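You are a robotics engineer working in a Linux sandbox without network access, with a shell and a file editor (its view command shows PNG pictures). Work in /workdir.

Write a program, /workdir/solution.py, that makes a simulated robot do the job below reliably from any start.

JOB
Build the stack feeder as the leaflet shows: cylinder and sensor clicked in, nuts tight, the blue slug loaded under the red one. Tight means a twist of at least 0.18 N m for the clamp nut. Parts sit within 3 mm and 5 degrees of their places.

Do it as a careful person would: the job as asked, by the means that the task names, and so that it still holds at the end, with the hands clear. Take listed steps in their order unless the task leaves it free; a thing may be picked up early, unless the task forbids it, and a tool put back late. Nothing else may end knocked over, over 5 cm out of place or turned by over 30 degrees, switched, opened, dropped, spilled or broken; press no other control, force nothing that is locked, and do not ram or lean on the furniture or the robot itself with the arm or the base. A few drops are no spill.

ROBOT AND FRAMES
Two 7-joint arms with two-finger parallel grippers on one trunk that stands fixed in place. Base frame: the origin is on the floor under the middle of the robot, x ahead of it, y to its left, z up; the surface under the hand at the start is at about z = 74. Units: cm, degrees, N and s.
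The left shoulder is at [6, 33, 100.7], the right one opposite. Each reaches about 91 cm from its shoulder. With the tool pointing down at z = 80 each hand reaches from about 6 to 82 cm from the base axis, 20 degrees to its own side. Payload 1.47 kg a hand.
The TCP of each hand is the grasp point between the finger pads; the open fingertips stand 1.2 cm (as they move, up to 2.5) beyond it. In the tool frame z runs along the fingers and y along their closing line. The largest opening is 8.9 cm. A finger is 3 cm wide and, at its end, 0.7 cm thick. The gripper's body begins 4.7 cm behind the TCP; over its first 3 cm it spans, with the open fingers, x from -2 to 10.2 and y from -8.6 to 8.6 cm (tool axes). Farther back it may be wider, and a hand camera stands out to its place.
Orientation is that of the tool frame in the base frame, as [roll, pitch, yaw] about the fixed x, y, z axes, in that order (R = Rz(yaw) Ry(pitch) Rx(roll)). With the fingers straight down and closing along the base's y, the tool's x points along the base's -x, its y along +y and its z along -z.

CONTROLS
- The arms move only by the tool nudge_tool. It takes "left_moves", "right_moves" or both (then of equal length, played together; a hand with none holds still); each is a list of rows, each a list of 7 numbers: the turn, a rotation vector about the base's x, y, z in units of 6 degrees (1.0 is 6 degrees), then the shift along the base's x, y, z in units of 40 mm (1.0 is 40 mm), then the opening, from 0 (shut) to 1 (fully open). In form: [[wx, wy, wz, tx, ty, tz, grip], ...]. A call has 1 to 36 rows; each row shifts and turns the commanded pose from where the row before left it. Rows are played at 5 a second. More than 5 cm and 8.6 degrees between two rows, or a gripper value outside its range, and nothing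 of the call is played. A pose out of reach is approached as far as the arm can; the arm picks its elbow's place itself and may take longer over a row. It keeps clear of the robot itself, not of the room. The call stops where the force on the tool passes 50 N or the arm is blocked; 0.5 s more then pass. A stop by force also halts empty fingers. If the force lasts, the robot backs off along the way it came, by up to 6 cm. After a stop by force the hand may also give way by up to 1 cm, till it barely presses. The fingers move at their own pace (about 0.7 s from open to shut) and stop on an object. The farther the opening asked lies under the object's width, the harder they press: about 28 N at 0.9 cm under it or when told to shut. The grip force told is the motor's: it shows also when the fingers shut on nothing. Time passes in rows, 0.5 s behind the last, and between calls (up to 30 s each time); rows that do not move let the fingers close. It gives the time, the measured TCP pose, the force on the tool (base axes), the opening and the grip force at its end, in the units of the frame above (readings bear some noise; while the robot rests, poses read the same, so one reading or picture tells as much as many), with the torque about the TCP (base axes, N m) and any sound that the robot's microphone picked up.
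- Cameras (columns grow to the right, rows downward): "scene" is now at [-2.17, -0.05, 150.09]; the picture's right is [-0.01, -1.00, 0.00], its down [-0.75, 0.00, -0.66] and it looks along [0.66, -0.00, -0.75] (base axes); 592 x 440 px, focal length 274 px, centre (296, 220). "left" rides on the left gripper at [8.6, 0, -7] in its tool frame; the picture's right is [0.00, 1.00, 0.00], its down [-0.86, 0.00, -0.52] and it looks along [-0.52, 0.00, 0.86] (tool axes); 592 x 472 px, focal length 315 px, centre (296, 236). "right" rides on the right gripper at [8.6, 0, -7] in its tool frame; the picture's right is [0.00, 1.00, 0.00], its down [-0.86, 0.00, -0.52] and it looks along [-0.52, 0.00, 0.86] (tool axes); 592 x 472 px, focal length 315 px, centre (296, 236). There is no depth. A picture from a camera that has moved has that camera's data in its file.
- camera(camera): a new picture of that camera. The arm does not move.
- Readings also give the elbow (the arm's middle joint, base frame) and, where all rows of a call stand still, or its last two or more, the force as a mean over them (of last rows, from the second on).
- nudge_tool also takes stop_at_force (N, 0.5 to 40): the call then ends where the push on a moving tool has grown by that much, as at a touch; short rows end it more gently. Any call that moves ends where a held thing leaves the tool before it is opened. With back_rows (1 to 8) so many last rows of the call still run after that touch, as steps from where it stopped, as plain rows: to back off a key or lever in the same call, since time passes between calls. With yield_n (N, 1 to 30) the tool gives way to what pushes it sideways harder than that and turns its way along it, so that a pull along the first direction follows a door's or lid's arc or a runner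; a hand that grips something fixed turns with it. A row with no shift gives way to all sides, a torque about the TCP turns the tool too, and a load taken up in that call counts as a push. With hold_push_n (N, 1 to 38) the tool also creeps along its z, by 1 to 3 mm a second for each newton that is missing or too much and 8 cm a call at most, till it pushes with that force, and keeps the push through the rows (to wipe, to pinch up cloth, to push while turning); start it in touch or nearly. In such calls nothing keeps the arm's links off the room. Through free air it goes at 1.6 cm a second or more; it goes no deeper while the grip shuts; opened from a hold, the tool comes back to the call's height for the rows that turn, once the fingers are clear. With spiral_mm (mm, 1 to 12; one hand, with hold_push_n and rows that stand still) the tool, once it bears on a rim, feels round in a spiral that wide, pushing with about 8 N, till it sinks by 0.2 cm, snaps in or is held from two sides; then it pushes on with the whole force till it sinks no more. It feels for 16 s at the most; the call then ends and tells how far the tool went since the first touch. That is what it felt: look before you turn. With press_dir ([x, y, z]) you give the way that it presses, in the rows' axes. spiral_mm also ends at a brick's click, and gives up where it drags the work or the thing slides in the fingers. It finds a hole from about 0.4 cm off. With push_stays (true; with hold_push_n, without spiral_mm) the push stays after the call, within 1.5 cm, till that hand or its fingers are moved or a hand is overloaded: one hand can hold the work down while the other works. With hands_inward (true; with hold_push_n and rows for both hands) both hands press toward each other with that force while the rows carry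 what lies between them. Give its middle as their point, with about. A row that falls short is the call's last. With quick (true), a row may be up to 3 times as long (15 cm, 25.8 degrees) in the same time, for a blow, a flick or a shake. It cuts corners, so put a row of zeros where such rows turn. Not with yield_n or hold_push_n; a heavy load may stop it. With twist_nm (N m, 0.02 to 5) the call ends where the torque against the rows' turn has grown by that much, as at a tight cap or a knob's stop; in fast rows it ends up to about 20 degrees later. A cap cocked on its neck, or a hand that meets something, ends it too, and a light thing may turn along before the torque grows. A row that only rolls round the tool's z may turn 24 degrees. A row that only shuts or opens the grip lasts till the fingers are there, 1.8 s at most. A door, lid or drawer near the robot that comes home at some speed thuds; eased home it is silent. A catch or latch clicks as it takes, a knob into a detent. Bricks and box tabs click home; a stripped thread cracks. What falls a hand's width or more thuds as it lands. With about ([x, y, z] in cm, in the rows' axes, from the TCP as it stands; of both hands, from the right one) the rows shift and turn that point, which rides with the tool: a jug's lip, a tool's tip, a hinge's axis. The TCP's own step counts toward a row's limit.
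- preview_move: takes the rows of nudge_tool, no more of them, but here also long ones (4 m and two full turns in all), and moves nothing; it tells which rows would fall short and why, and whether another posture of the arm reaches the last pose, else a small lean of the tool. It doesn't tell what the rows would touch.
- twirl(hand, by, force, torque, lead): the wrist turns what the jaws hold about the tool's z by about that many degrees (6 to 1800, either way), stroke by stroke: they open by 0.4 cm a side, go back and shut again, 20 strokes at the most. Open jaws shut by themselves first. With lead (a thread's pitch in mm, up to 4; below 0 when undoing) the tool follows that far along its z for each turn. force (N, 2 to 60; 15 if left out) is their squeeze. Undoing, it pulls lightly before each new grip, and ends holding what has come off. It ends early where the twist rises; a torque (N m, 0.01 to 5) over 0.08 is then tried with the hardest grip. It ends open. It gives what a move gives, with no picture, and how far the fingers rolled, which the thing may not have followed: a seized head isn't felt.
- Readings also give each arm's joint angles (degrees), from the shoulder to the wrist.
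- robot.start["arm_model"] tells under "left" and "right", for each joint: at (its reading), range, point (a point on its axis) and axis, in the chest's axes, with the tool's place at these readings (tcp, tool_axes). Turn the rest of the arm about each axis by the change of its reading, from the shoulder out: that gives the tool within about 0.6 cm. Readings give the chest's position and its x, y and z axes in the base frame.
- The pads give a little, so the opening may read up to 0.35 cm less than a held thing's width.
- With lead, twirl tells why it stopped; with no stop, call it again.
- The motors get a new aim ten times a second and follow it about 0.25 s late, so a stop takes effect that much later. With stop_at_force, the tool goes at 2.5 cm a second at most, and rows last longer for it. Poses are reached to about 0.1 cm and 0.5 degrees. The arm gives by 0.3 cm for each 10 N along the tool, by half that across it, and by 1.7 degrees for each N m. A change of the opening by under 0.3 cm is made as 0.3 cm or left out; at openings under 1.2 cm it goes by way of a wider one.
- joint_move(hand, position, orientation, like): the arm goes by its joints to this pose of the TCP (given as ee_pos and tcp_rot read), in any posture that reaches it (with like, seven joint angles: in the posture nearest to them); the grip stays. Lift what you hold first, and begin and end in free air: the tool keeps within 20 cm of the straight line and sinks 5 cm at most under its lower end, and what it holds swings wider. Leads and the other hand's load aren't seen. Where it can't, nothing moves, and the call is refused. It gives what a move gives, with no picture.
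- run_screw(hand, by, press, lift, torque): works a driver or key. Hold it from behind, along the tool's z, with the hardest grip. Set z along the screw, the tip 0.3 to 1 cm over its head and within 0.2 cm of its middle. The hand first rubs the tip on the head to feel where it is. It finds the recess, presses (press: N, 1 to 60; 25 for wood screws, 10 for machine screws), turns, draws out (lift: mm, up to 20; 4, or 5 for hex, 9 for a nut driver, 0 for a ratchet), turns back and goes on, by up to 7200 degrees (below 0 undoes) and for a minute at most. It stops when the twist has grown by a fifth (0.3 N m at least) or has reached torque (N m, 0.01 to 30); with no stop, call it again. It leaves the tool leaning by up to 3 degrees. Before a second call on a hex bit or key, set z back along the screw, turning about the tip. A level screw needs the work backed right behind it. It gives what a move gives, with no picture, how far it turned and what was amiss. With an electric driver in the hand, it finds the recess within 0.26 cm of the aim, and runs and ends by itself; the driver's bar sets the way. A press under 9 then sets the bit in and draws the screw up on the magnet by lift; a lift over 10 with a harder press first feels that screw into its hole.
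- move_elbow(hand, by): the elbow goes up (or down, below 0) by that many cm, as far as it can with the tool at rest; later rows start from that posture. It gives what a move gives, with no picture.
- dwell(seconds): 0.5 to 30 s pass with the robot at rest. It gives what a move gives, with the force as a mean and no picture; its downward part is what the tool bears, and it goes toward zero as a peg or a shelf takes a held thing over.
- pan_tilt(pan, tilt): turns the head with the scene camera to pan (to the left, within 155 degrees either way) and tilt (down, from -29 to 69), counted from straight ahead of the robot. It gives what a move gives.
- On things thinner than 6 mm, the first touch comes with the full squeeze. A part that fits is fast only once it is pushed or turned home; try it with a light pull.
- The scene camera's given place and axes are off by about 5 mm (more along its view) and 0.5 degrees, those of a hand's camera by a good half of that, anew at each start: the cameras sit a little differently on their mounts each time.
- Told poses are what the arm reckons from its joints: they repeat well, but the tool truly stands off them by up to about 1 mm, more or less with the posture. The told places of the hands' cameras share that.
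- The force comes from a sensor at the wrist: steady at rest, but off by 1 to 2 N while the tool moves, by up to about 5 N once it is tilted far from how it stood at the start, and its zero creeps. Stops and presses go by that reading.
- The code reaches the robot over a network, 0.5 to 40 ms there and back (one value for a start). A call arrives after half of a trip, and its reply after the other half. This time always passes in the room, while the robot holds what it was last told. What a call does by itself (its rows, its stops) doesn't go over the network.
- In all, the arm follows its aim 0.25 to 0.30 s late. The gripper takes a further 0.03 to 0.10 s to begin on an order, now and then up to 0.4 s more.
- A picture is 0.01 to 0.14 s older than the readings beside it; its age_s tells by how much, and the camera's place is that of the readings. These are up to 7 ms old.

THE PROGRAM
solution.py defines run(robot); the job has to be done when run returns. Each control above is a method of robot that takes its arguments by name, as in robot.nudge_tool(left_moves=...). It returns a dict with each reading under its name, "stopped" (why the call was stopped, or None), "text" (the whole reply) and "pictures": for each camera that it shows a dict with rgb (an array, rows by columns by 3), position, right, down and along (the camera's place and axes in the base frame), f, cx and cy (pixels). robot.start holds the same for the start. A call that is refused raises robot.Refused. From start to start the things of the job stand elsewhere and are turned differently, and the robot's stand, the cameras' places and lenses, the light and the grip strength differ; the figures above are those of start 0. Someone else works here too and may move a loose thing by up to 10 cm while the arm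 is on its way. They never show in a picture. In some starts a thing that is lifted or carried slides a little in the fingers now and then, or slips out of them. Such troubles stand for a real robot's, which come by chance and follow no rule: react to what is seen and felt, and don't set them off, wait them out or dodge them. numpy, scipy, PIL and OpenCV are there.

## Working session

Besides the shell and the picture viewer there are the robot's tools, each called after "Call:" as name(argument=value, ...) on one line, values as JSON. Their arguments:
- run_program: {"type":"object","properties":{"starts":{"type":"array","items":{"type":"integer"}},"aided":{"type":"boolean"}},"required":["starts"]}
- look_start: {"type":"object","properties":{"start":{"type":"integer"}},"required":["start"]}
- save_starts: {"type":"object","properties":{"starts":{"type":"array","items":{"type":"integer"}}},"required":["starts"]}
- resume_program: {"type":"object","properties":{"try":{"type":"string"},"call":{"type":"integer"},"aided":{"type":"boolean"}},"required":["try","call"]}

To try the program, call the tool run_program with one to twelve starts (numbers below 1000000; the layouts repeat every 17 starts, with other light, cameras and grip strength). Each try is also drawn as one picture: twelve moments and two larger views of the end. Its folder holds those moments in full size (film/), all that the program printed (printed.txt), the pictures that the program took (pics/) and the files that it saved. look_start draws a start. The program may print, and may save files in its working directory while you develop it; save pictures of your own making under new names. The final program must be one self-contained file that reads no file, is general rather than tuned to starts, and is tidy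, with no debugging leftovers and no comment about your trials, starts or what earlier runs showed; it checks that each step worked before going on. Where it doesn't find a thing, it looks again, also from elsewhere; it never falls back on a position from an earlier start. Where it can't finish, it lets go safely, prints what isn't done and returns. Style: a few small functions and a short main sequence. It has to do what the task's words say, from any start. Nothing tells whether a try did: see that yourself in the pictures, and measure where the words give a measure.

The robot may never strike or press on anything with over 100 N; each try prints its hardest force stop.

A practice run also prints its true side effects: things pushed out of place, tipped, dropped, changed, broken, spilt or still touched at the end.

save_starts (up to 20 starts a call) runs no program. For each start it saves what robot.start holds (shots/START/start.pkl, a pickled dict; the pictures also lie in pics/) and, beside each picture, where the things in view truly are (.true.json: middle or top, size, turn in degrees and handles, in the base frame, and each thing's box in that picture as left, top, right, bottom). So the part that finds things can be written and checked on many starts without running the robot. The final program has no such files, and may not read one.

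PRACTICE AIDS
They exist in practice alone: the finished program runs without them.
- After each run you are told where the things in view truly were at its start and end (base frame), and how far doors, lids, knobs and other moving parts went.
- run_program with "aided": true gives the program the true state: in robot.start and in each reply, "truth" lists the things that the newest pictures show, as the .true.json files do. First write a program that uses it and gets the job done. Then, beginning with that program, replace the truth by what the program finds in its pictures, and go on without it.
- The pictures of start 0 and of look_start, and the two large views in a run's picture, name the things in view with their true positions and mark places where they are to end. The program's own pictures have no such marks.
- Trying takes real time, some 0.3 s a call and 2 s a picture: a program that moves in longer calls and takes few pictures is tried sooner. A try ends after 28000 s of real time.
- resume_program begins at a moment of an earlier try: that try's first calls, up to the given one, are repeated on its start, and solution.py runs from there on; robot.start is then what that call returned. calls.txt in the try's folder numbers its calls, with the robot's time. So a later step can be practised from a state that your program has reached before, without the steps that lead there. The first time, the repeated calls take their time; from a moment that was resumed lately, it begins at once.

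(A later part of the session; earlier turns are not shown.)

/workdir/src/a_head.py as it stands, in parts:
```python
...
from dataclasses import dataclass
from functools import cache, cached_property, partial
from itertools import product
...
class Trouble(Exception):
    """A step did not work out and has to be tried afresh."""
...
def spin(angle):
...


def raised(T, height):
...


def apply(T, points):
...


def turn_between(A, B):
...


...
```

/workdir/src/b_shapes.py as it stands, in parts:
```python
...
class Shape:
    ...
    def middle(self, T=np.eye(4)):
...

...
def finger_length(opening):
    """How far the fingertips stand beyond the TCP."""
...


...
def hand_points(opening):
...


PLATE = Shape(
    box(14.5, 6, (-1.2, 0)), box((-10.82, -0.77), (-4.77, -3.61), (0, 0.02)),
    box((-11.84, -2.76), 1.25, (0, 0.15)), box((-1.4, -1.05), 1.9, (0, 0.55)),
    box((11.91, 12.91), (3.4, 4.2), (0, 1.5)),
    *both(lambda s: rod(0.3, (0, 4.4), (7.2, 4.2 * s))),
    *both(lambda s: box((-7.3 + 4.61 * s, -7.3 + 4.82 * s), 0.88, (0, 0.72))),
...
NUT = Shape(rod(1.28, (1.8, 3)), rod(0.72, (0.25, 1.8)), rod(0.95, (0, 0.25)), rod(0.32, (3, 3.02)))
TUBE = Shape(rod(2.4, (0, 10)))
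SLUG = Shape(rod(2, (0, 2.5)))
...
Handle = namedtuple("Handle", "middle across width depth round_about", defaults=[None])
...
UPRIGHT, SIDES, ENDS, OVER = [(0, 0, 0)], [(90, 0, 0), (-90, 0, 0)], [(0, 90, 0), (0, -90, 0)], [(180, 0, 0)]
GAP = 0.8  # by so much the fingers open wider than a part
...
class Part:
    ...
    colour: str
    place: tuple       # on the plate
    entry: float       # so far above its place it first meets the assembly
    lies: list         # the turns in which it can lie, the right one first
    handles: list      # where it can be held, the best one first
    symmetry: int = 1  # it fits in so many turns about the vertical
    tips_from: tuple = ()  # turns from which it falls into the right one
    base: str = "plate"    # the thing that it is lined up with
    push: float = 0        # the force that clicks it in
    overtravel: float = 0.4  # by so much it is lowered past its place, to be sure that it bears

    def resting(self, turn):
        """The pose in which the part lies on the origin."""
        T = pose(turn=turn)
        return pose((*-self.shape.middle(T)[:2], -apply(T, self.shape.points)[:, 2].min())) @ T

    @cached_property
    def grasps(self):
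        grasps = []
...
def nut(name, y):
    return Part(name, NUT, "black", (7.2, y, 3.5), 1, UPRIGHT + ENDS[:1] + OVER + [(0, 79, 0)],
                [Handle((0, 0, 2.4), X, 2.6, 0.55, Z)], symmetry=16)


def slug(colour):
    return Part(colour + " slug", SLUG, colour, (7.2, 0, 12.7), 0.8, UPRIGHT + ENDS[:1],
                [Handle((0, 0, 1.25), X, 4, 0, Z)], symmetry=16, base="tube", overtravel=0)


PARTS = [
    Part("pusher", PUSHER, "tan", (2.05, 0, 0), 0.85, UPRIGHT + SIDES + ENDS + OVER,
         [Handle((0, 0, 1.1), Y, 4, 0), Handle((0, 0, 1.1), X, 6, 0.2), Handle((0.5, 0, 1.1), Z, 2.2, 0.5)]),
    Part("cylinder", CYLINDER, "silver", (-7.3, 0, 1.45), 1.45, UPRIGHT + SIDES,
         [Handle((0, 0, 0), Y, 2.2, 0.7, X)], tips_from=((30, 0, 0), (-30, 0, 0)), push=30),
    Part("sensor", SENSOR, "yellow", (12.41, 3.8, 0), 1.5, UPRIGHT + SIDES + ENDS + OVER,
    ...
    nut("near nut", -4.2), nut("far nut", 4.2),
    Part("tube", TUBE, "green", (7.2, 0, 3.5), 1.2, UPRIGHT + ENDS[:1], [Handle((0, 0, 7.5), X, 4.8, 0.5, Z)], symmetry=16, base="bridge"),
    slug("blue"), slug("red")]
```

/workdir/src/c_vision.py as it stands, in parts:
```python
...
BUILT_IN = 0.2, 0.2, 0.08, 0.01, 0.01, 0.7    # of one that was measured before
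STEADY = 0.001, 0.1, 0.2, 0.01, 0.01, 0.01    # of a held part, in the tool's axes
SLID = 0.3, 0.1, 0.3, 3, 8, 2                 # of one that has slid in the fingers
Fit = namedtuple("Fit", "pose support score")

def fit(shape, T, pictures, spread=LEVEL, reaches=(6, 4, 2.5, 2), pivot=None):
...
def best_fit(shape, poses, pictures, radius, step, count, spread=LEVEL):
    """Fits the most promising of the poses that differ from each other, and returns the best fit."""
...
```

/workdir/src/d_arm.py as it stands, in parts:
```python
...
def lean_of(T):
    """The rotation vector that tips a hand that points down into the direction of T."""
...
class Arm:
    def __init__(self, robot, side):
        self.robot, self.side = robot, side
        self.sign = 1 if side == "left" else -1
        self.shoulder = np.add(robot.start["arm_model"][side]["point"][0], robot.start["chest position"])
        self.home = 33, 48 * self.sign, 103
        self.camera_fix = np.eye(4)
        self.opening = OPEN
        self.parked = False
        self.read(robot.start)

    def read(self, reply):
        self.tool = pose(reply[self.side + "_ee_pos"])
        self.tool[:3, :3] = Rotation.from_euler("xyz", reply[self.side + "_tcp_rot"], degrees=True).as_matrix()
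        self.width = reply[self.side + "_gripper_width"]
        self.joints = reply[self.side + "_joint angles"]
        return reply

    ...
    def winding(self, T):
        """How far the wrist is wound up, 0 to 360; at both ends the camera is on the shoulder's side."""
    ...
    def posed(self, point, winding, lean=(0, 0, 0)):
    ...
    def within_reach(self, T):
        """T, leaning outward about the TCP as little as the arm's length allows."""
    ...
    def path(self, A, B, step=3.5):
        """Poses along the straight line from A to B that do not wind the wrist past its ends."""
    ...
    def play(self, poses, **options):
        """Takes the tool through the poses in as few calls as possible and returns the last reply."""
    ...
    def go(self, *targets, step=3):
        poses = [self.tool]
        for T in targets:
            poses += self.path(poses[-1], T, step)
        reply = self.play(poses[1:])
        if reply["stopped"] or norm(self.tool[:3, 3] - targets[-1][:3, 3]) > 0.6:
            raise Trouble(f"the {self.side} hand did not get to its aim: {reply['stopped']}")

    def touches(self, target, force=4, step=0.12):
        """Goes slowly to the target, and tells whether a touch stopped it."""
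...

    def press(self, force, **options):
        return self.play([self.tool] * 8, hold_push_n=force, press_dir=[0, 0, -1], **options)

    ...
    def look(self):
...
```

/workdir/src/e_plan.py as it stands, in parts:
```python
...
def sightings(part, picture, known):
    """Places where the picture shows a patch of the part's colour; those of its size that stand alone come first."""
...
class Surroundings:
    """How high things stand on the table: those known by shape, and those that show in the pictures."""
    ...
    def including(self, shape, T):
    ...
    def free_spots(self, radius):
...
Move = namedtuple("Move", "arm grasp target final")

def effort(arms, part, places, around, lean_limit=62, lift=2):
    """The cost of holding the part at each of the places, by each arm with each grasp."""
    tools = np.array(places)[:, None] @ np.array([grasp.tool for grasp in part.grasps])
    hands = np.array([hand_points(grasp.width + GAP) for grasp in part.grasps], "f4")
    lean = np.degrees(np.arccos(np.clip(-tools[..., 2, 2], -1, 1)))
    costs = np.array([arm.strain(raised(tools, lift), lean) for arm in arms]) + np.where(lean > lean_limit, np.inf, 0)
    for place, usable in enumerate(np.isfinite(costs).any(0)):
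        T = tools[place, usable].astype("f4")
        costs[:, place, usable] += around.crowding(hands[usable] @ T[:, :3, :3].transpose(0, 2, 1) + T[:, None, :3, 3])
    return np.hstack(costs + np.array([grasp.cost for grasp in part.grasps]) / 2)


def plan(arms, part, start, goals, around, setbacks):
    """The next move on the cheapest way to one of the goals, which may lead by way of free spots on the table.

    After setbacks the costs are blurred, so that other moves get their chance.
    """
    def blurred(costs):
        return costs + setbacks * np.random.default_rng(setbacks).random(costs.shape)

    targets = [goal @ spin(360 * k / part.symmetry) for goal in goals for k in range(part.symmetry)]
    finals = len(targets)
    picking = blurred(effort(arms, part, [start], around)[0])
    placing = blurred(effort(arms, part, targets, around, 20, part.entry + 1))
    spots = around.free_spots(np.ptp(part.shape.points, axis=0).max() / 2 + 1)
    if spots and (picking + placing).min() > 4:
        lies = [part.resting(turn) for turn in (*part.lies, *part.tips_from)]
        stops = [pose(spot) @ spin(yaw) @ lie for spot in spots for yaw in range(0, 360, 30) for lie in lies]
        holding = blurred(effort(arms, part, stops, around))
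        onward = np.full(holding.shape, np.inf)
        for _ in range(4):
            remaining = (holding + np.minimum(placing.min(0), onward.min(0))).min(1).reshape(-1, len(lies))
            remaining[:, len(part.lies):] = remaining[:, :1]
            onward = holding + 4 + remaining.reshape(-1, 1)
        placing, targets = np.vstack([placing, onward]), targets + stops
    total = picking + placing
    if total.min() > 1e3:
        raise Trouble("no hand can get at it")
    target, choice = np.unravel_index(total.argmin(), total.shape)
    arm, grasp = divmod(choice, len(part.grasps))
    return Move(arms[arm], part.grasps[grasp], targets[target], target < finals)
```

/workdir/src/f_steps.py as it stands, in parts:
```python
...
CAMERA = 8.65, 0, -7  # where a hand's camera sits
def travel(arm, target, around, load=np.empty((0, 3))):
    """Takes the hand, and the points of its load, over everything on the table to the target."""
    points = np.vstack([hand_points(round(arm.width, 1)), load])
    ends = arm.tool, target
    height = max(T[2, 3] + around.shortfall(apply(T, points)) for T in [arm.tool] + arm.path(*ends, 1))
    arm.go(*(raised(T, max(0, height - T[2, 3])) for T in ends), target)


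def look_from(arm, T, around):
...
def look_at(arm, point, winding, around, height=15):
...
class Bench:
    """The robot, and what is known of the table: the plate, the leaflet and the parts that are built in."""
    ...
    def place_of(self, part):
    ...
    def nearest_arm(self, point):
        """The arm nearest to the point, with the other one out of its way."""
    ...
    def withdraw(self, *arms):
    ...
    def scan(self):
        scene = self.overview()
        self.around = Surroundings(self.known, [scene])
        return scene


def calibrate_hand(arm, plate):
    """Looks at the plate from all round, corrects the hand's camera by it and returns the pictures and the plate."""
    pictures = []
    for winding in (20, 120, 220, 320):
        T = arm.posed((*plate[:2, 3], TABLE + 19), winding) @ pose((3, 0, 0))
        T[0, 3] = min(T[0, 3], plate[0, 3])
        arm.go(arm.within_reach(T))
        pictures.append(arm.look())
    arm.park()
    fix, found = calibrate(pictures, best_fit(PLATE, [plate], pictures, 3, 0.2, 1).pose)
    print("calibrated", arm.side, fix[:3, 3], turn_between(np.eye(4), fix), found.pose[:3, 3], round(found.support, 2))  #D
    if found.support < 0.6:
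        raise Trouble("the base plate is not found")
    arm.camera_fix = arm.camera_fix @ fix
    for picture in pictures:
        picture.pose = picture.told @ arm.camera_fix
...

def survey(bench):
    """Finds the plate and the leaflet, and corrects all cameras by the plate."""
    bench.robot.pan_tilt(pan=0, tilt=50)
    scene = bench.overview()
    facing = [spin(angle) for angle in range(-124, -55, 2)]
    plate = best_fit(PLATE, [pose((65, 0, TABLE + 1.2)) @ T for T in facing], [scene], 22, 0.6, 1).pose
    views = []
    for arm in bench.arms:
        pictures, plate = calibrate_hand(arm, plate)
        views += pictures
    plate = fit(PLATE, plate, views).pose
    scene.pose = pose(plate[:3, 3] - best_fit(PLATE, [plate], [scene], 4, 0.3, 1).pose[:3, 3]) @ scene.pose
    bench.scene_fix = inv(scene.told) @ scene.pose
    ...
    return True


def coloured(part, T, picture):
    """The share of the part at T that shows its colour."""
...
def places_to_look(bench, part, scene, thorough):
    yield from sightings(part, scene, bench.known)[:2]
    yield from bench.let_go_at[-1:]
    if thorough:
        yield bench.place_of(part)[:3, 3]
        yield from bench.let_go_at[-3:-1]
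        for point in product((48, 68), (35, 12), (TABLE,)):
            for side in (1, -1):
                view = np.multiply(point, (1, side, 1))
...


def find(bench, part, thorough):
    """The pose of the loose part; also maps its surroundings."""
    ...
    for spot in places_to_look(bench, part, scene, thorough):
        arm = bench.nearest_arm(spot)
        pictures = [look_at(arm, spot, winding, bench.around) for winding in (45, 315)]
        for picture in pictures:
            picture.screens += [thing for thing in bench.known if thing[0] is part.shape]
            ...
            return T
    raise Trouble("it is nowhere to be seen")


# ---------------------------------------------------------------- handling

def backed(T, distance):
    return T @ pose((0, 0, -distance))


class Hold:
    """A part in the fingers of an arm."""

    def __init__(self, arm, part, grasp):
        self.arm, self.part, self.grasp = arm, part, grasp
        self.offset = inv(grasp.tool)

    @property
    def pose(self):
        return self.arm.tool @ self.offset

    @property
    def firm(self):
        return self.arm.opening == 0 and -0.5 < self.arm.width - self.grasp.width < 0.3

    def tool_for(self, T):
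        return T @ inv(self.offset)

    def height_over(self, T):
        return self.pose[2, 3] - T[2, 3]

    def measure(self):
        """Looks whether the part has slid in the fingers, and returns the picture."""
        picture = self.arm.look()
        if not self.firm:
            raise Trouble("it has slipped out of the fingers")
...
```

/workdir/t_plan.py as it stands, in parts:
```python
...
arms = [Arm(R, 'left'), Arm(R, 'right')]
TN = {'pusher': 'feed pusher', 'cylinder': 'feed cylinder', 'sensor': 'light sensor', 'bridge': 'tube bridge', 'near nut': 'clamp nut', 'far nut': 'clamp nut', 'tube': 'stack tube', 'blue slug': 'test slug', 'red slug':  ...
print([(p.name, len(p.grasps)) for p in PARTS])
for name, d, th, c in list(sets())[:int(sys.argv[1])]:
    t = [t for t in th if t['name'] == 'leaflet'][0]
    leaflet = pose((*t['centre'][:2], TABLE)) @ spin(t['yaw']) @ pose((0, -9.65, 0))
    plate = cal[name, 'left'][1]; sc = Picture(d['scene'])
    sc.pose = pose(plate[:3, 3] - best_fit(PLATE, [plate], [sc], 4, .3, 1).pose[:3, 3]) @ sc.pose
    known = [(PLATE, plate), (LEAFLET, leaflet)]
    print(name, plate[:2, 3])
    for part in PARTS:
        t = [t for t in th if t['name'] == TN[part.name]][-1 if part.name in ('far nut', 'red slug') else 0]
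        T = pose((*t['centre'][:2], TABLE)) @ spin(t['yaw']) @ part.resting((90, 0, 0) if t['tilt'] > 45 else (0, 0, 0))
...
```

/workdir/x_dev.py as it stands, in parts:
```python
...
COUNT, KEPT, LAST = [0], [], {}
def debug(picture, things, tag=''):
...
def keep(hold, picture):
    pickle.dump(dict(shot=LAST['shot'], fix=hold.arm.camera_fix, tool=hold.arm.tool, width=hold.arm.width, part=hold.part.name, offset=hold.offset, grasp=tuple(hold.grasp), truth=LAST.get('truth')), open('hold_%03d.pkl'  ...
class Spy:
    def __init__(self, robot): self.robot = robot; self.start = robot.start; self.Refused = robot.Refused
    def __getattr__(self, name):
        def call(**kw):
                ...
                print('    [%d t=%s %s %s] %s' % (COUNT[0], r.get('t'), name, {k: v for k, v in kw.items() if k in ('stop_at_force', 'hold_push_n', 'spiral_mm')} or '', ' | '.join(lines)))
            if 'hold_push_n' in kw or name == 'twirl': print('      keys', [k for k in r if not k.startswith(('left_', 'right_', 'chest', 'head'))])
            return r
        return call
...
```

```bash
cd /workdir && python - <<'E'
def edit(p, *pairs):
    s = open(p).read()
    for a, b in pairs:
        assert s.count(a) == 1, (p, a, s.count(a))
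        s = s.replace(a, b)
    open(p, 'w').write(s)

edit('src/b_shapes.py',
('''    push: float = 0        # the force that clicks it in
''', '''    push: float = 0        # the force that clicks it in
    thread: float = 0      # so far it is screwed down
'''),
('''    return Part(name, NUT, "black", (7.2, y, 3.5), 1, UPRIGHT + ENDS[:1] + OVER + [(0, 79, 0)],
                [Handle((0, 0, 2.4), X, 2.6, 0.55, Z)], symmetry=16)''',
 '''    return Part(name, NUT, "black", (7.2, y, 3.5), 1, UPRIGHT + ENDS[:1] + OVER + [(0, 79, 0)],
                [Handle((0, 0, 2.4), X, 2.6, 0.8, Z), Handle((0, 0, 1.5), Z, 3, 0.5)], symmetry=16, thread=0.45)'''),
('''                [Handle((0, 0, 1.25), X, 4, 0, Z)], symmetry=16, base="tube", overtravel=0)''',
 '''                [Handle((0, 0, 1.25), X, 4, 0, Z), Handle((0, 0, 1.25), Z, 2.5, 0.5)],
                symmetry=16, base="tube", overtravel=0)'''),
('''    Part("tube", TUBE, "green", (7.2, 0, 3.5), 1.2, UPRIGHT + ENDS[:1], [Handle((0, 0, 7.5), X, 4.8, 0.5, Z)], symmetry=16, base="bridge"),''',
 '''    Part("tube", TUBE, "green", (7.2, 0, 3.5), 1.2, UPRIGHT + ENDS[:1],
         [Handle((0, 0, 7.5), X, 4.8, 0.5, Z)], symmetry=16, base="bridge"),'''))

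edit('src/c_vision.py',
('''STEADY = 0.001, 0.1, 0.2, 0.01, 0.01, 0.01    # of a held part, in the tool's axes
SLID = 0.3, 0.1, 0.3, 3, 8, 2                 # of one that has slid in the fingers
''', '''PUT_IN = 0.2, 0.2, 0.2, 2, 2, 2               # of one that was just let go in its place
STEADY = 0.04, 0.1, 0.04, 0.1, 0.3, 0.1       # of a held part, in the tool's axes
SLID = 0.1, 0.1, 0.1, 0.3, 3, 0.3             # of one that has slid in the fingers
'''))

edit('src/d_arm.py',
('''        self.parked = False
        self.read(robot.start)
''', '''        self.parked = False
        self.heard = ""
        self.read(robot.start)
'''),
('''        self.joints = reply[self.side + "_joint angles"]
''', '''        self.heard += str(reply.get("heard", ""))
'''),
('''        reply = self.play(poses[1:])
        if reply["stopped"] or norm(self.tool[:3, 3] - targets[-1][:3, 3]) > 0.6:
            raise Trouble(f"the {self.side} hand did not get to its aim: {reply['stopped']}")
''', '''        stopped = self.play(poses[1:])["stopped"]
        if not stopped and norm(self.tool[:3, 3] - targets[-1][:3, 3]) > 0.2:
            stopped = self.touches(targets[-1], 8, 0.5)
        if stopped or norm(self.tool[:3, 3] - targets[-1][:3, 3]) > 0.6:
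            raise Trouble(f"the {self.side} hand did not get to its aim")
'''),
('''    def press(self, force, **options):
''', '''    def ease(self, target):
        if self.touches(target, 8, 0.5):
            raise Trouble(f"the {self.side} hand met something")

    def press(self, force, **options):
'''))

edit('src/e_plan.py',
('''def effort(arms, part, places, around, lean_limit=62, lift=2):
    """The cost of holding the part at each of the places, by each arm with each grasp."""
    tools = np.array(places)[:, None] @ np.array([grasp.tool for grasp in part.grasps])
    hands = np.array([hand_points(grasp.width + GAP) for grasp in part.grasps], "f4")
''', '''def effort(arms, grasps, places, around, lean_limit=62, lift=2):
    """The cost of holding a part at each of the places, by each arm with each grasp."""
    tools = np.array(places)[:, None] @ np.array([grasp.tool for grasp in grasps])
    hands = np.array([hand_points(grasp.width + GAP) for grasp in grasps], "f4")
'''),
('''np.array([grasp.cost for grasp in part.grasps]) / 2)
''', '''np.array([grasp.cost for grasp in grasps]) / 2)


def grasps_for(arms, part, start, around):
    """The part's grasps; where it lies hemmed in, also those that take it with the edge of the pads."""
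    if effort(arms, part.grasps, [start], around).min() < 20:
        return part.grasps
    edgewise = [grasp._replace(tool=grasp.tool @ pose(X * shift), cost=grasp.cost + 4)
                for grasp in part.grasps for shift in (-1.1, 1.1)]
    costs = effort(arms, edgewise, [start], around).reshape(len(arms), -1).min(0)
    return part.grasps + [grasp for grasp, cost in zip(edgewise, costs) if cost < 100]
'''),
('''    finals = len(targets)
    picking = blurred(effort(arms, part, [start], around)[0])
    placing = blurred(effort(arms, part, targets, around, 20, part.entry + 1))
''', '''    finals, grasps = len(targets), grasps_for(arms, part, start, around)
    picking = blurred(effort(arms, grasps, [start], around)[0])
    placing = blurred(effort(arms, grasps, targets, around, 20, part.entry + 1))
'''),
("holding = blurred(effort(arms, part, stops, around))", "holding = blurred(effort(arms, grasps, stops, around))"),
('''divmod(choice, len(part.grasps))
    return Move(arms[arm], part.grasps[grasp],''', '''divmod(choice, len(grasps))
    return Move(arms[arm], grasps[grasp],'''))

s = open('src/f_steps.py').read()
head = s[:s.index('# ---------------------------------------------------------------- handling')]
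open('src/f_look.py', 'w').write(head.rstrip('\n') + '\n')
import os; os.rename('src/f_steps.py', 'old_f_steps.txt')
edit('src/f_look.py',
('''    arm.go(*(raised(T, max(0, height - T[2, 3])) for T in ends), target)
''', '''    arm.go(*(raised(T, max(0, height - T[2, 3])) for T in ends))
    if height > target[2, 3] + 0.01:
        arm.ease(target)
'''),
('''        self.around = Surroundings(self.known, [scene])
        return scene
''', '''        self.around = Surroundings(self.known, [scene])
        return scene

    def look_round(self, point):
        arm = self.nearest_arm(point)
        windings = sorted((45, 315), key=lambda winding: abs(winding - arm.winding(arm.tool)))
        return [look_at(arm, point, winding, self.around) for winding in windings]

    def follow_plate(self, pictures):
        """Finds the plate again, in case it has been shifted with all that is on it."""
        plate = self.things["plate"][1]
        found = fit(PLATE, plate, pictures, BUILT_IN)
        if found.support < 0.55:
            found = best_fit(PLATE, [plate @ spin(angle) for angle in range(-30, 31, 2)], pictures, 11, 0.4, 1)
        print("  plate", (found.pose - plate)[:3, 3], turn_between(plate, found.pose).round(2), round(found.support, 2))  #D
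        if found.support > 0.55:
            self.things.update({name: (shape, found.pose @ inv(plate) @ T)
                                for name, (shape, T) in self.things.items() if name != "leaflet"})
'''),
('''    yield from sightings(part, scene, bench.known)[:2]
    yield from bench.let_go_at[-1:]
    if thorough:
        yield bench.place_of(part)[:3, 3]
        yield from bench.let_go_at[-3:-1]
''', '''    yield from bench.let_go_at[-1:]
    yield from sightings(part, scene, bench.known)[:2]
    if thorough:
        yield bench.place_of(part)[:3, 3]
        yield from bench.let_go_at[-3:-1]
'''),
('''        arm = bench.nearest_arm(spot)
        pictures = [look_at(arm, spot, winding, bench.around) for winding in (45, 315)]
''', '''        pictures = bench.look_round(spot)
'''),
('''    raise Trouble("it is nowhere to be seen")
''', '''    raise Trouble("it is nowhere to be seen")


def lies_in_tube(bench, slug):
    """Looks down the tube whether the slug is on top in it, and as deep as it should be."""
    level = raised(bench.place_of(slug), (2.5 if slug.colour == "red" else 0) - slug.place[2])
    arm = bench.nearest_arm(level[:3, 3])
    over = arm.posed(bench.place_of(slug)[:3, 3] + 15 * Z, 180) @ pose(turn=(0, 14, 0)) @ pose(-np.array(CAMERA))
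    picture = look_from(arm, over, bench.around)
    found = fit(SLUG, level, [picture], (0.1, 0.1, 2, 0.01, 0.01, 0.01))
    print("  in tube", (found.pose - level)[:3, 3], round(found.support, 2), coloured(slug, level, picture))  #D
    debug(picture, [(SLUG, found.pose)], "c")  #D
    return coloured(slug, level, picture) > 0.3


def sits(bench, part, proud=0):
    """Looks whether the part is in its place, or at most so far above it."""
    if part.shape is SLUG:
        return lies_in_tube(bench, part)
    pictures = bench.look_round(bench.place_of(part)[:3, 3])
    for picture in pictures:
        picture.screens += [thing for name, thing in bench.things.items() if name != "plate"]
        picture.screens += [(part.shape, bench.place_of(part))]
    bench.follow_plate(pictures)
    for picture in pictures:
        picture.screens.pop()
    place = bench.place_of(part)
    found = fit(part.shape, raised(place, proud / 2), pictures, PUT_IN)
    off = (found.pose - place)[:3, 3]
    print("  sits", off, turn_between(place, found.pose).round(1), round(found.support, 2), [round(coloured(part, found.pose, picture), 2) for picture in pictures])  #D
    debug(pictures[-1], [(part.shape, found.pose)], "c")  #D
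    return (found.support > 0.45 and max(coloured(part, found.pose, picture) for picture in pictures) > 0.25
            and norm(off[:2]) < 0.27 and off[2] < 0.25 + proud and norm(turn_between(place, found.pose)) < 4.5)
'''))
E
cat > src/g_handle.py <<'E'


# ---------------------------------------------------------------- handling

def backed(T, distance):
    return T @ pose((0, 0, -distance))


class Hold:
    """A part in the fingers of an arm."""

    def __init__(self, arm, part, grasp):
        self.arm, self.part, self.grasp = arm, part, grasp
        self.offset = inv(grasp.tool)

    @property
    def pose(self):
        return self.arm.tool @ self.offset

    @property
    def firm(self):
        return self.arm.opening == 0 and -0.5 < self.arm.width - self.grasp.width < 0.3

    def tool_for(self, T):
        return T @ inv(self.offset)

    def height_over(self, T):
        return self.pose[2, 3] - T[2, 3]

    def measure(self):
        """Looks whether the part has slid in the fingers, and returns the picture."""
        picture = self.arm.look()
        if not self.firm:
            raise Trouble("it has slipped out of the fingers")
        pivot = self.arm.tool @ pose(apply(self.offset, self.grasp.middle))
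        slides = [pivot @ pose((x, 0, z), (0, pitch, 0)) @ inv(pivot) @ self.pose
                  for x, z, pitch in product((-0.5, 0, 0.5), (-0.5, 0, 0.5, 1), (-24, -12, 0, 12, 24))]
        steady = fit(self.part.shape, self.pose, [picture], STEADY, (10, 6, 4, 2.5, 2), pivot)
        slid = max((fit(self.part.shape, T, [picture], SLID, (10, 6, 4, 2.5, 2), pivot) for T in slides),
                   key=lambda found: found.score)
        for found in (steady, slid):  #D
            change = inv(pivot) @ found.pose @ inv(self.pose) @ pivot  #D
            print("  in hand", change[:3, 3], turn_between(np.eye(4), change).round(1), round(found.support, 2), end="")  #D
        keep(self, picture)  #D
        found = slid if slid.support > steady.support + 0.08 else steady
        self.offset = inv(self.arm.tool) @ found.pose
        print(" SLID" if found is slid else "", truth_of(self.part, self.pose))  #D
        debug(picture, [(self.part.shape, self.pose)])  #D
        picture.screens.append((self.part.shape, self.pose))
        return picture

    def release(self):
        self.arm.grip(self.grasp.width + GAP)
        self.arm.play(self.arm.path(self.arm.tool, backed(self.arm.tool, 3.5), 0.7))


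def pick(bench, hold, start):
    arm, part = hold.arm, hold.part
    bench.withdraw(*(other for other in bench.arms if other is not arm))
    arm.opening = hold.grasp.width + GAP
    travel(arm, backed(hold.tool_for(start), 4), bench.around.including(part.shape, start))
    picture = arm.look()
    found = fit(part.shape, start, [picture], (0.2, 0.2, 0.001, 0.01, 0.01, 2))
    print("  before grasp", (found.pose - start)[:3, 3], turn_between(start, found.pose).round(1), round(found.support, 2), truth_of(part, found.pose))  #D
    debug(picture, [(part.shape, found.pose)])  #D
    if found.support < 0.42:
        raise Trouble("it has been moved")
    target = hold.tool_for(found.pose)
    arm.go(backed(target, 3))
    if arm.touches(target, 5, 0.3):
        raise Trouble("the fingers met something")
    arm.grip(0)
    hold.offset = pose((inv(arm.tool) @ target)[:3, 3] * (1, 0, 1)) @ hold.offset
    print("  gripped", arm.width, (inv(arm.tool) @ target)[:3, 3], turn_between(arm.tool, target).round(1))  #D
    if not hold.firm:
        raise Trouble("the fingers missed it")


def carry(bench, hold, target):
    hold.arm.go(raised(hold.arm.tool, 2), step=0.7)
    travel(hold.arm, hold.tool_for(target), bench.around, apply(hold.offset, hold.part.shape.points[::5]))


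def set_down(bench, hold, target):
    carry(bench, hold, raised(target, 1.8))
    hold.measure()
    hold.arm.ease(hold.tool_for(raised(target, 0.8)))
    hold.arm.touches(hold.tool_for(raised(target, -0.6)), 2.5, 0.08)
    print("  set down", (hold.pose - target)[:3, 3])  #D


def line_up(bench, hold, target):
    """Brings the part over its place, as the hand's camera sees both, and returns that place."""
    part = hold.part
    shape, base = bench.things[part.base]
    seat = inv(base) @ target
    carry(bench, hold, raised(target, part.entry + 1.2))
    for _ in range(4):
        picture = hold.measure()
        picture.screens += [thing for name, thing in bench.things.items() if name != part.base]
        found = fit(shape, base, [picture], BUILT_IN, pivot=pose(target[:3, 3]))
        debug(picture, [(shape, found.pose)], "b")  #D
        target = (found.pose if found.support > 0.45 else base) @ seat
        miss = (target - hold.pose)[:3, 3]
        print("  base", (target - base @ seat)[:3, 3], turn_between(base, found.pose).round(2), round(found.support, 2), "miss", miss, turn_between(hold.pose, target).round(1))  #D
        if norm(miss[:2]) < 0.12 and norm(turn_between(hold.pose, target)) < 1 and -miss[2] < part.entry + 0.8:
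            break
        hold.arm.ease(hold.tool_for(raised(target, part.entry + 0.5)))
    return target


def insert(bench, hold, target):
    """Lowers the part into its place, feeling for the way in where it bears on a rim."""
    part, arm = hold.part, hold.arm
    arm.heard = ""
    for reach in (2, 3, 4):
        target = line_up(bench, hold, target)
        arm.touches(hold.tool_for(raised(target, -part.overtravel)))
        print("  lowered", (hold.pose - target)[:3, 3])  #D
        if hold.firm and (part.push or hold.height_over(target) > part.thread + 0.22):
            arm.press(part.push or 8, spiral_mm=reach)
            print("  pressed", (hold.pose - target)[:3, 3])  #D
        if not hold.firm:
            raise Trouble("it has slipped out of the fingers")
        if "snap" in arm.heard or hold.height_over(target) < (0.1 if part.push else part.thread + 0.4):
            return
    raise Trouble("it does not go in")


def tighten(bench, nut):
    grip = bench.place_of(nut)[:3, 3] + (2.2 + finger_length(2.6)) * Z
    arm = bench.nearest_arm(grip)
    arm.opening = 2.6 + GAP
    travel(arm, arm.within_reach(arm.posed(grip, np.clip(arm.winding(arm.tool), 60, 300))), bench.around)
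    try:
        for _ in range(6):
            reply = arm.read(arm.robot.twirl(hand=arm.side, by=1800, lead=1, torque=0.28))
            print("  twirled", arm.tool[:3, 3] - grip, lean_of(arm.tool))  #D
            if "torque asked for" in (reply["stopped"] or ""):
                return
        raise Trouble("it does not get tight")
    finally:
        arm.go(backed(arm.tool, 3.5), step=0.7)


# ---------------------------------------------------------------- the job

def move_on(bench, part, setbacks, aside=False):
    """Takes the part one move nearer to its place, or to a free spot; tells whether it is there."""
    start = find(bench, part, thorough=setbacks > 0)
    goals = [pose(spot) for spot in bench.around.free_spots(4)] if aside else [bench.place_of(part)]
    arm, grasp, target, final = plan(bench.arms, part, start, goals, bench.around, setbacks)
    print("plan", part.name, arm.side, final, grasp.width, "pick lean", lean_of(start @ grasp.tool).round(), arm.winding(start @ grasp.tool).round(), "place lean", lean_of(target @ grasp.tool).round(), arm.winding(target @ grasp.tool).round(), target[:3, 3].round(1), turn_between(np.eye(4), target).round())  #D
    hold = Hold(arm, part, grasp)
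    try:
        pick(bench, hold, start)
        (insert if final and not aside else set_down)(bench, hold, target)
    except Trouble:
        if hold.firm:
            set_down(bench, hold, start)
        raise
    finally:
        if arm.opening == 0:
            bench.let_go_at.append(hold.pose[:3, 3])
            bench.around = bench.around.including(part.shape, hold.pose)
        hold.release()
    return final


def build_in(bench, part, setbacks):
    """Takes the part one move on, unless it is at its place already; there, fastens and checks it."""
    there = setbacks and bench.let_go_at and sits(bench, part, part.thread)
    if not there and not move_on(bench, part, setbacks):
        return False
    if part.thread:
        tighten(bench, part)
    if not sits(bench, part):
        raise Trouble("it does not sit in its place")
    if part.shape is not SLUG:
        bench.things[part.name] = part.shape, bench.place_of(part)
    return True


def make_room(bench, setbacks):
    """Sets the tall tube aside if it stands where the fingers have to turn the nuts."""
    studs = [bench.place_of(part)[:3, 3] for part in PARTS if part.shape is NUT]
    tube = next(part for part in PARTS if part.shape is TUBE)
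    spots = sightings(tube, bench.scan(), bench.known)[:1]
    if any(norm((spot - stud)[:2]) < 10 for spot in spots for stud in studs):
        return move_on(bench, tube, setbacks, aside=True)
    return True


def persist(step, bench, *args):
    """Repeats the step, telling it of the setbacks so far, until it reports that it is done."""
    setbacks, reason = 0, "it takes too many moves"
    bench.let_go_at.clear()
    for _ in range(12):
        try:
            if step(bench, *args, setbacks):
                return
        except Trouble as trouble:
            print("TROUBLE", trouble, COUNT)  #D
            setbacks, reason = setbacks + 1, trouble
    raise Trouble(reason)


def run(robot):
    bench, remaining = Bench(robot), list(PARTS)
    try:
        persist(survey, bench)
        with suppress(Trouble):
            persist(make_room, bench)
        while remaining:
            print("=====", remaining[0].name, COUNT)  #D
            persist(build_in, bench, remaining[0])
            remaining.pop(0)
        print("The stack feeder is built.")
    except (Trouble, robot.Refused) as trouble:
        print(f"Not done: {', '.join(part.name for part in remaining)}. With the {remaining[0].name}: {trouble}.")
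    with suppress(robot.Refused):
        bench.withdraw(*bench.arms)
E
sed -i 's/^def survey(bench):/def survey(bench, _setbacks):/' src/f_look.py
sed -i 's/import cache, cached_property, partial/import cache, cached_property/' src/a_head.py
python - <<'E'
s = open('/workdir/x_dev.py').read()
s = s.replace('class Spy:', '''TN = {'pusher': 'feed pusher', 'cylinder': 'feed cylinder', 'sensor': 'light sensor', 'bridge': 'tube bridge', 'near nut': 'clamp nut', 'far nut': 'clamp nut', 'tube': 'stack tube', 'blue slug': 'test slug', 'red slug': 'test slug'}
def truth_of(part, T):
    t = LAST.get('truth')
    if not t: return ''
    if isinstance(t, dict): t = t.get('things', [])
    mid = apply(T, part.shape.middle())
    c = [x for x in t if x['name'] == TN[part.name]]
    if not c: return 'truth -'
    c = min(c, key=lambda x: norm(mid - x['centre']))
    return 'truth %s tilt %s/%.0f' % (np.array(c['centre']) - mid, c['tilt'], np.degrees(np.arccos(np.clip(T[2, 2], -1, 1))))
class Spy:''').replace("""            if 'hold_push_n' in kw or name == 'twirl': print('      keys', [k for k in r if not k.startswith(('left_', 'right_', 'chest', 'head'))])\n""", '')
open('/workdir/x_dev.py', 'w').write(s)
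E
cat src/*.py x_dev.py > solution.py; python -c "import solution"; python t_plan.py 3
```

```text
[('pusher', 176), ('cylinder', 356), ('sensor', 96), ('bridge', 184), ('near nut', 352), ('far nut', 352), ('tube', 408), ('blue slug', 392), ('red slug', 392)]
005_start18 [69.5   0.16]
  pusher    right w4.0 from [ 53. -12.] lean  0 wind 203 to [69. -2.] tilt  0 lean  0 wind 297 final 0.2s
  cylinder  left  w2.2 from [82. 23.] lean 27 wind 158 to [50. 27.] tilt 30 lean 40 wind 191  0.4s
  cylinder  left  w2.2 from [50. 27.] lean  0 wind 187 to [70.  7.] tilt  0 lean  0 wind 111 final 0.2s
  sensor    left  w2.0 from [64. 31.] lean  0 wind 214 to [53. 32.] tilt 90 lean  0 wind 274  0.5s
  sensor    left  w2.0 from [53. 32.] lean 30 wind  95 to [53.  1.] tilt  0 lean 60 wind 123  0.5s
  sensor    right w2.0 from [53.  1.] lean  0 wind 126 to [ 73. -12.] tilt  0 lean  0 wind 198 final 0.2s
  bridge    right w5.6 from [ 60. -31.] lean  0 wind 100 to [69. -7.] tilt  0 lean  0 wind 203 final 0.5s
  near nut  right w2.6 from [ 73. -26.] lean  7 wind 228 to [65. -7.] tilt  0 lean  7 wind 182 final 0.3s
  far nut   right w2.6 from [59. 10.] lean  7 wind 197 to [74. -7.] tilt  0 lean  7 wind 179 final 0.3s
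  tube      right w4.8 from [ 75. -33.] lean  0 wind 170 to [69. -7.] tilt  0 lean  0 wind 180 final 0.3s
  blue slug right w4.0 from [ 51. -23.] lean  0 wind 193 to [69. -7.] tilt  0 lean  0 wind 180 final 0.3s
  red slug  right w4.0 from [ 64. -17.] lean  0 wind 176 to [69. -7.] tilt  0 lean  0 wind 180 final 0.3s
006_start17 [64.43  5.22]
  pusher    left  w4.0 from [48. 14.] lean  7 wind 278 to [64.  3.] tilt  0 lean  7 wind 117 final 0.2s
  cylinder  left  w2.2 from [65. 33.] lean 23 wind 179 to [50. 27.] tilt 30 lean 38 wind 129  0.3s
  cylinder  left  w2.2 from [50. 27.] lean  0 wind 128 to [64. 13.] tilt  0 lean  0 wind 289 final 0.2s
  sensor    right w2.0 from [52. -8.] lean 30 wind 278 to [ 45. -20.] tilt  0 lean 60 wind 105  0.5s
  sensor    right w1.6 from [ 45. -20.] lean  0 wind 198 to [68. -7.] tilt  0 lean  0 wind 112 final 0.2s
  bridge    right w5.6 from [ 72. -18.] lean  0 wind 117 to [64. -2.] tilt  0 lean  0 wind 208 final 0.6s
  near nut  right w2.6 from [ 53. -22.] lean  0 wind 191 to [60. -2.] tilt  0 lean  0 wind 187 final 0.3s
  far nut   right w2.6 from [54.  6.] lean  0 wind 178 to [69. -2.] tilt  0 lean  0 wind 184 final 0.3s
  tube      right w4.8 from [74. -2.] lean  7 wind 186 to [64. -2.] tilt  0 lean  7 wind 185 final 0.3s
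  blue slug right w4.0 from [47.  1.] lean  0 wind 178 to [64. -2.] tilt  0 lean  0 wind 185 final 0.3s
  red slug  right w4.0 from [ 55. -30.] lean  0 wind 172 to [64. -2.] tilt  0 lean  0 wind 185 final 0.3s
006_start19 [59.44  0.17]
  pusher    left  w4.0 from [51. 35.] lean  0 wind 175 to [59. -2.] tilt  0 lean  0 wind 123 final 0.2s
  cylinder  left  w2.2 from [44. 14.] lean 23 wind 251 to [58. 23.] tilt 30 lean 38 wind 219  0.3s
  cylinder  left  w2.2 from [58. 23.] lean  0 wind 221 to [59.  7.] tilt  0 lean  0 wind 115 final 0.2s
  sensor    left  w2.0 from [38. 22.] lean 30 wind 287 to [40.  4.] tilt  0 lean 60 wind  98  0.4s
  sensor    right w2.0 from [40.  4.] lean  0 wind 168 to [ 63. -12.] tilt  0 lean  0 wind 200 final 0.2s
  bridge    right w5.6 from [ 69. -34.] lean  0 wind 178 to [59. -7.] tilt  0 lean  0 wind 206 final 0.2s
  near nut  right w2.6 from [40. -6.] lean  0 wind 183 to [55. -7.] tilt  0 lean  0 wind 185 final 0.3s
  far nut   right w2.6 from [ 73. -17.] lean  0 wind 181 to [64. -7.] tilt  0 lean  0 wind 182 final 0.3s
  tube      right w4.8 from [ 50. -22.] lean  0 wind 191 to [59. -7.] tilt  0 lean  0 wind 184 final 0.3s
  blue slug right w4.0 from [47.  1.] lean  0 wind 169 to [59. -7.] tilt  0 lean  0 wind 184 final 0.3s
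  red slug  right w4.0 from [ 42. -23.] lean  0 wind 171 to [59. -7.] tilt  0 lean  0 wind 184 final 0.3s
```

Call:
run_program(starts=[34,52], aided=true)

```text
start 34: the program ran to its end; ended at 2603 s after 1115 calls; force stops 0; side effects: none; picture: runs/013_start34/film.png
truly, at the start (base frame, cm): feed pusher middle [47.7, 14.4, 75.1], turned 74.0 degrees; tube bridge middle [71.5, -18.1, 76.3], turned 166.0 degrees; stack tube middle [73.9, -1.7, 79.0], turned 131.0 degrees; test slug middle [46.8, 0.7, 75.2], turned -3.0 degrees; test slug middle [54.9, -29.9, 75.2], turned 12.0 degrees; feed cylinder middle [63.0, 33.1, 75.3], turned 179.0 degrees; light sensor middle [53.0, -10.1, 74.8], turned 16.0 degrees; clamp nut middle [52.7, -22.0, 75.5], turned 2.0 degrees; clamp nut middle [53.5, 5.6, 75.5], turned 64.0 degrees
truly, at the end (base frame, cm): feed pusher middle [64.5, 3.2, 76.3], turned -90.0 degrees; tube bridge middle [64.5, -2.0, 77.5], turned 90.0 degrees; stack tube middle [64.5, -2.0, 83.7], turned -179.0 degrees; test slug middle [64.4, -2.2, 76.4], turned -44.0 degrees; test slug middle [54.9, -29.9, 75.2], turned 12.0 degrees; feed cylinder middle [64.5, 10.9, 77.2], turned -90.0 degrees; light sensor middle [68.3, -7.2, 77.4], turned -90.0 degrees; clamp nut middle [68.7, -2.0, 80.2], turned 11.0 degrees; clamp nut middle [60.3, -2.0, 80.2], turned 54.0 degrees; camera tray middle [61.5, -49.5, 75.7], turned -90.0 degrees
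oints allow a turn about the tool's z of: [60.0, -320.0]
    [1068 t=2511.2 nudge_tool ] right joints allow a turn about the tool's z of: [320.0, -60.0]
    [1069 t=2511.9 nudge_tool ] right joints allow a turn about the tool's z of: [320.0, -60.0]
    [1070 t=2512.7 nudge_tool {'stop_at_force': 8}] right joints allow a turn about the tool's z of: [320.0, -60.0]
    [1071 t=2514.2 nudge_tool {'stop_at_force': 8}] right joints allow a turn about the tool's z of: [320.0, -60.0]
recognised blue slug [64.47 -2.03 87.88] [65.88 -1.72 76.01] [-68.  70.  68.] 0.4 [0. 0.]
recognised blue slug [64.47 -2.03 87.88] [62.4   4.51 76.01] [ 1. 90. -1.] 0.38 [0. 0.]
recognised blue slug [64.47 -2.03 87.88] [64.58 -0.68 78.31] [ 31.  86. -32.] 0.45 [0. 0.]
    [1074 t=2528.0 nudge_tool ] right joints allow a turn about the tool's z of: [360.0, -120.0]
    [1076 t=2532.2 nudge_tool ] left joints allow a turn about the tool's z of: [60.0, -340.0]
    [1079 t=2535.4 nudge_tool ] left joints allow a turn about the tool's z of: [140.0, -360.0]
    [1081 t=2539.1 nudge_tool ] right joints allow a turn about the tool's z of: [340.0, -60.0]
    [1084 t=2542.4 nudge_tool ] right joints allow a turn about the tool's z of: [360.0, -140.0]
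    [1086 t=2547.3 nudge_tool ] left joints allow a turn about the tool's z of: [50.0, -290.0]
    [1089 t=2551.9 nudge_tool ] left joints allow a turn about the tool's z of: [140.0, -360.0]
    [1091 t=2556.7 nudge_tool ] right joints allow a turn about the tool's z of: [290.0, -50.0]
    [1094 t=2561.2 nudge_tool ] right joints allow a turn about the tool's z of: [360.0, -140.0]
    [1096 t=2565.8 nudge_tool ] left joints allow a turn about the tool's z of: [70.0, -300.0]
    [1099 t=2570.2 nudge_tool ] left joints allow a turn about the tool's z of: [140.0, -360.0]
    [1101 t=2575.5 nudge_tool ] right joints allow a turn about the tool's z of: [300.0, -70.0]
    [1104 t=2580.7 nudge_tool ] right joints allow a turn about the tool's z of: [360.0, -140.0]
    [1106 t=2586.2 nudge_tool ] left joints allow a turn about the tool's z of: [70.0, -300.0]
    [1109 t=2591.4 nudge_tool ] left joints allow a turn about the tool's z of: [140.0, -360.0]
    [1111 t=2596.8 nudge_tool ] right joints allow a turn about the tool's z of: [300.0, -70.0]
TROUBLE it is nowhere to be seen [1113]
Not done: blue slug, red slug. With the blue slug: it is nowhere to be seen.
    [1114 t=2602.0 nudge_tool ] right joints allow a turn about the tool's z of: [360.0, -140.0]

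start 52: the program ran to its end; ended at 3138 s after 1278 calls; force stops 0; side effects: none; picture: runs/013_start52/film.png
truly, at the start (base frame, cm): feed pusher middle [52.9, -11.8, 75.1], turned 1.0 degrees; tube bridge middle [59.5, -30.8, 76.3], turned -8.0 degrees; stack tube middle [75.2, -32.6, 79.0], turned 100.0 degrees; test slug middle [51.3, -23.3, 75.2], turned -136.0 degrees; test slug middle [64.4, -16.6, 75.2], turned 42.0 degrees; feed cylinder middle [83.1, 22.1, 75.3], turned -27.0 degrees; light sensor middle [62.3, 29.9, 74.8], turned -59.0 degrees; clamp nut middle [72.8, -26.1, 75.5], turned -19.0 degrees; clamp nut middle [59.1, 9.9, 75.5], turned 67.0 degrees; camera tray middle [66.5, -54.5, 75.7], turned -90.0 degrees
truly, at the end (base frame, cm): feed pusher middle [69.5, -1.8, 76.3], turned -90.0 degrees; tube bridge middle [69.6, -7.0, 77.5], turned -90.0 degrees; stack tube middle [69.6, -7.0, 83.7], turned 142.0 degrees; test slug middle [64.4, -16.6, 75.2], turned 42.0 degrees; feed cylinder middle [69.5, 5.9, 77.2], turned -90.0 degrees; light sensor middle [73.3, -12.2, 77.4], turned -90.0 degrees; clamp nut middle [65.3, -7.0, 80.2], turned 58.0 degrees; clamp nut middle [73.7, -7.0, 80.2], turned 26.0 degrees; camera tray middle [66.5, -54.5, 75.7], turned -90.0 degrees
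ol's z of: [300.0, -40.0]
    [1229 t=3036.3 nudge_tool {'stop_at_force': 8}] right joints allow a turn about the tool's z of: [300.0, -40.0]
    [1232 t=3045.1 nudge_tool ] right joints allow a turn about the tool's z of: [50.0, -300.0]
    [1233 t=3045.8 nudge_tool ] right joints allow a turn about the tool's z of: [40.0, -310.0]
    [1234 t=3046.6 nudge_tool {'stop_at_force': 8}] right joints allow a turn about the tool's z of: [40.0, -310.0]
recognised blue slug [ 52.39 -22.28  90.22] [ 51.52 -21.86  76.01] [-111.   28.  111.] 0.15 [0. 0.]
recognised blue slug [ 52.39 -22.28  90.22] [ 60.44 -17.78  76.01] [-100.   42.  100.] 0.27 [0. 0.]
recognised blue slug [ 52.39 -22.28  90.22] [ 58.53 -19.28  80.77] [-104.   34.  105.] 0.24 [0. 0.]
    [1237 t=3058.6 nudge_tool ] right joints allow a turn about the tool's z of: [120.0, -360.0]
    [1239 t=3066.5 nudge_tool ] left joints allow a turn about the tool's z of: [60.0, -340.0]
    [1242 t=3069.8 nudge_tool ] left joints allow a turn about the tool's z of: [140.0, -360.0]
    [1244 t=3073.5 nudge_tool ] right joints allow a turn about the tool's z of: [340.0, -60.0]
    [1247 t=3076.7 nudge_tool ] right joints allow a turn about the tool's z of: [360.0, -140.0]
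    [1249 t=3081.4 nudge_tool ] left joints allow a turn about the tool's z of: [50.0, -290.0]
    [1252 t=3086.0 nudge_tool ] left joints allow a turn about the tool's z of: [140.0, -360.0]
    [1254 t=3090.7 nudge_tool ] right joints allow a turn about the tool's z of: [290.0, -50.0]
    [1257 t=3095.4 nudge_tool ] right joints allow a turn about the tool's z of: [360.0, -140.0]
    [1259 t=3100.0 nudge_tool ] left joints allow a turn about the tool's z of: [70.0, -300.0]
    [1262 t=3104.4 nudge_tool ] left joints allow a turn about the tool's z of: [140.0, -360.0]
    [1264 t=3109.0 nudge_tool ] right joints allow a turn about the tool's z of: [300.0, -60.0]
    [1267 t=3113.3 nudge_tool ] right joints allow a turn about the tool's z of: [360.0, -140.0]
    [1269 t=3118.8 nudge_tool ] left joints allow a turn about the tool's z of: [70.0, -300.0]
    [1272 t=3124.0 nudge_tool ] left joints allow a turn about the tool's z of: [140.0, -360.0]
    [1274 t=3130.2 nudge_tool ] right joints allow a turn about the tool's z of: [300.0, -70.0]
TROUBLE it is nowhere to be seen [1276]
Not done: blue slug, red slug. With the blue slug: it is nowhere to be seen.
    [1277 t=3135.5 nudge_tool ] right joints allow a turn about the tool's z of: [360.0, -140.0]
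```

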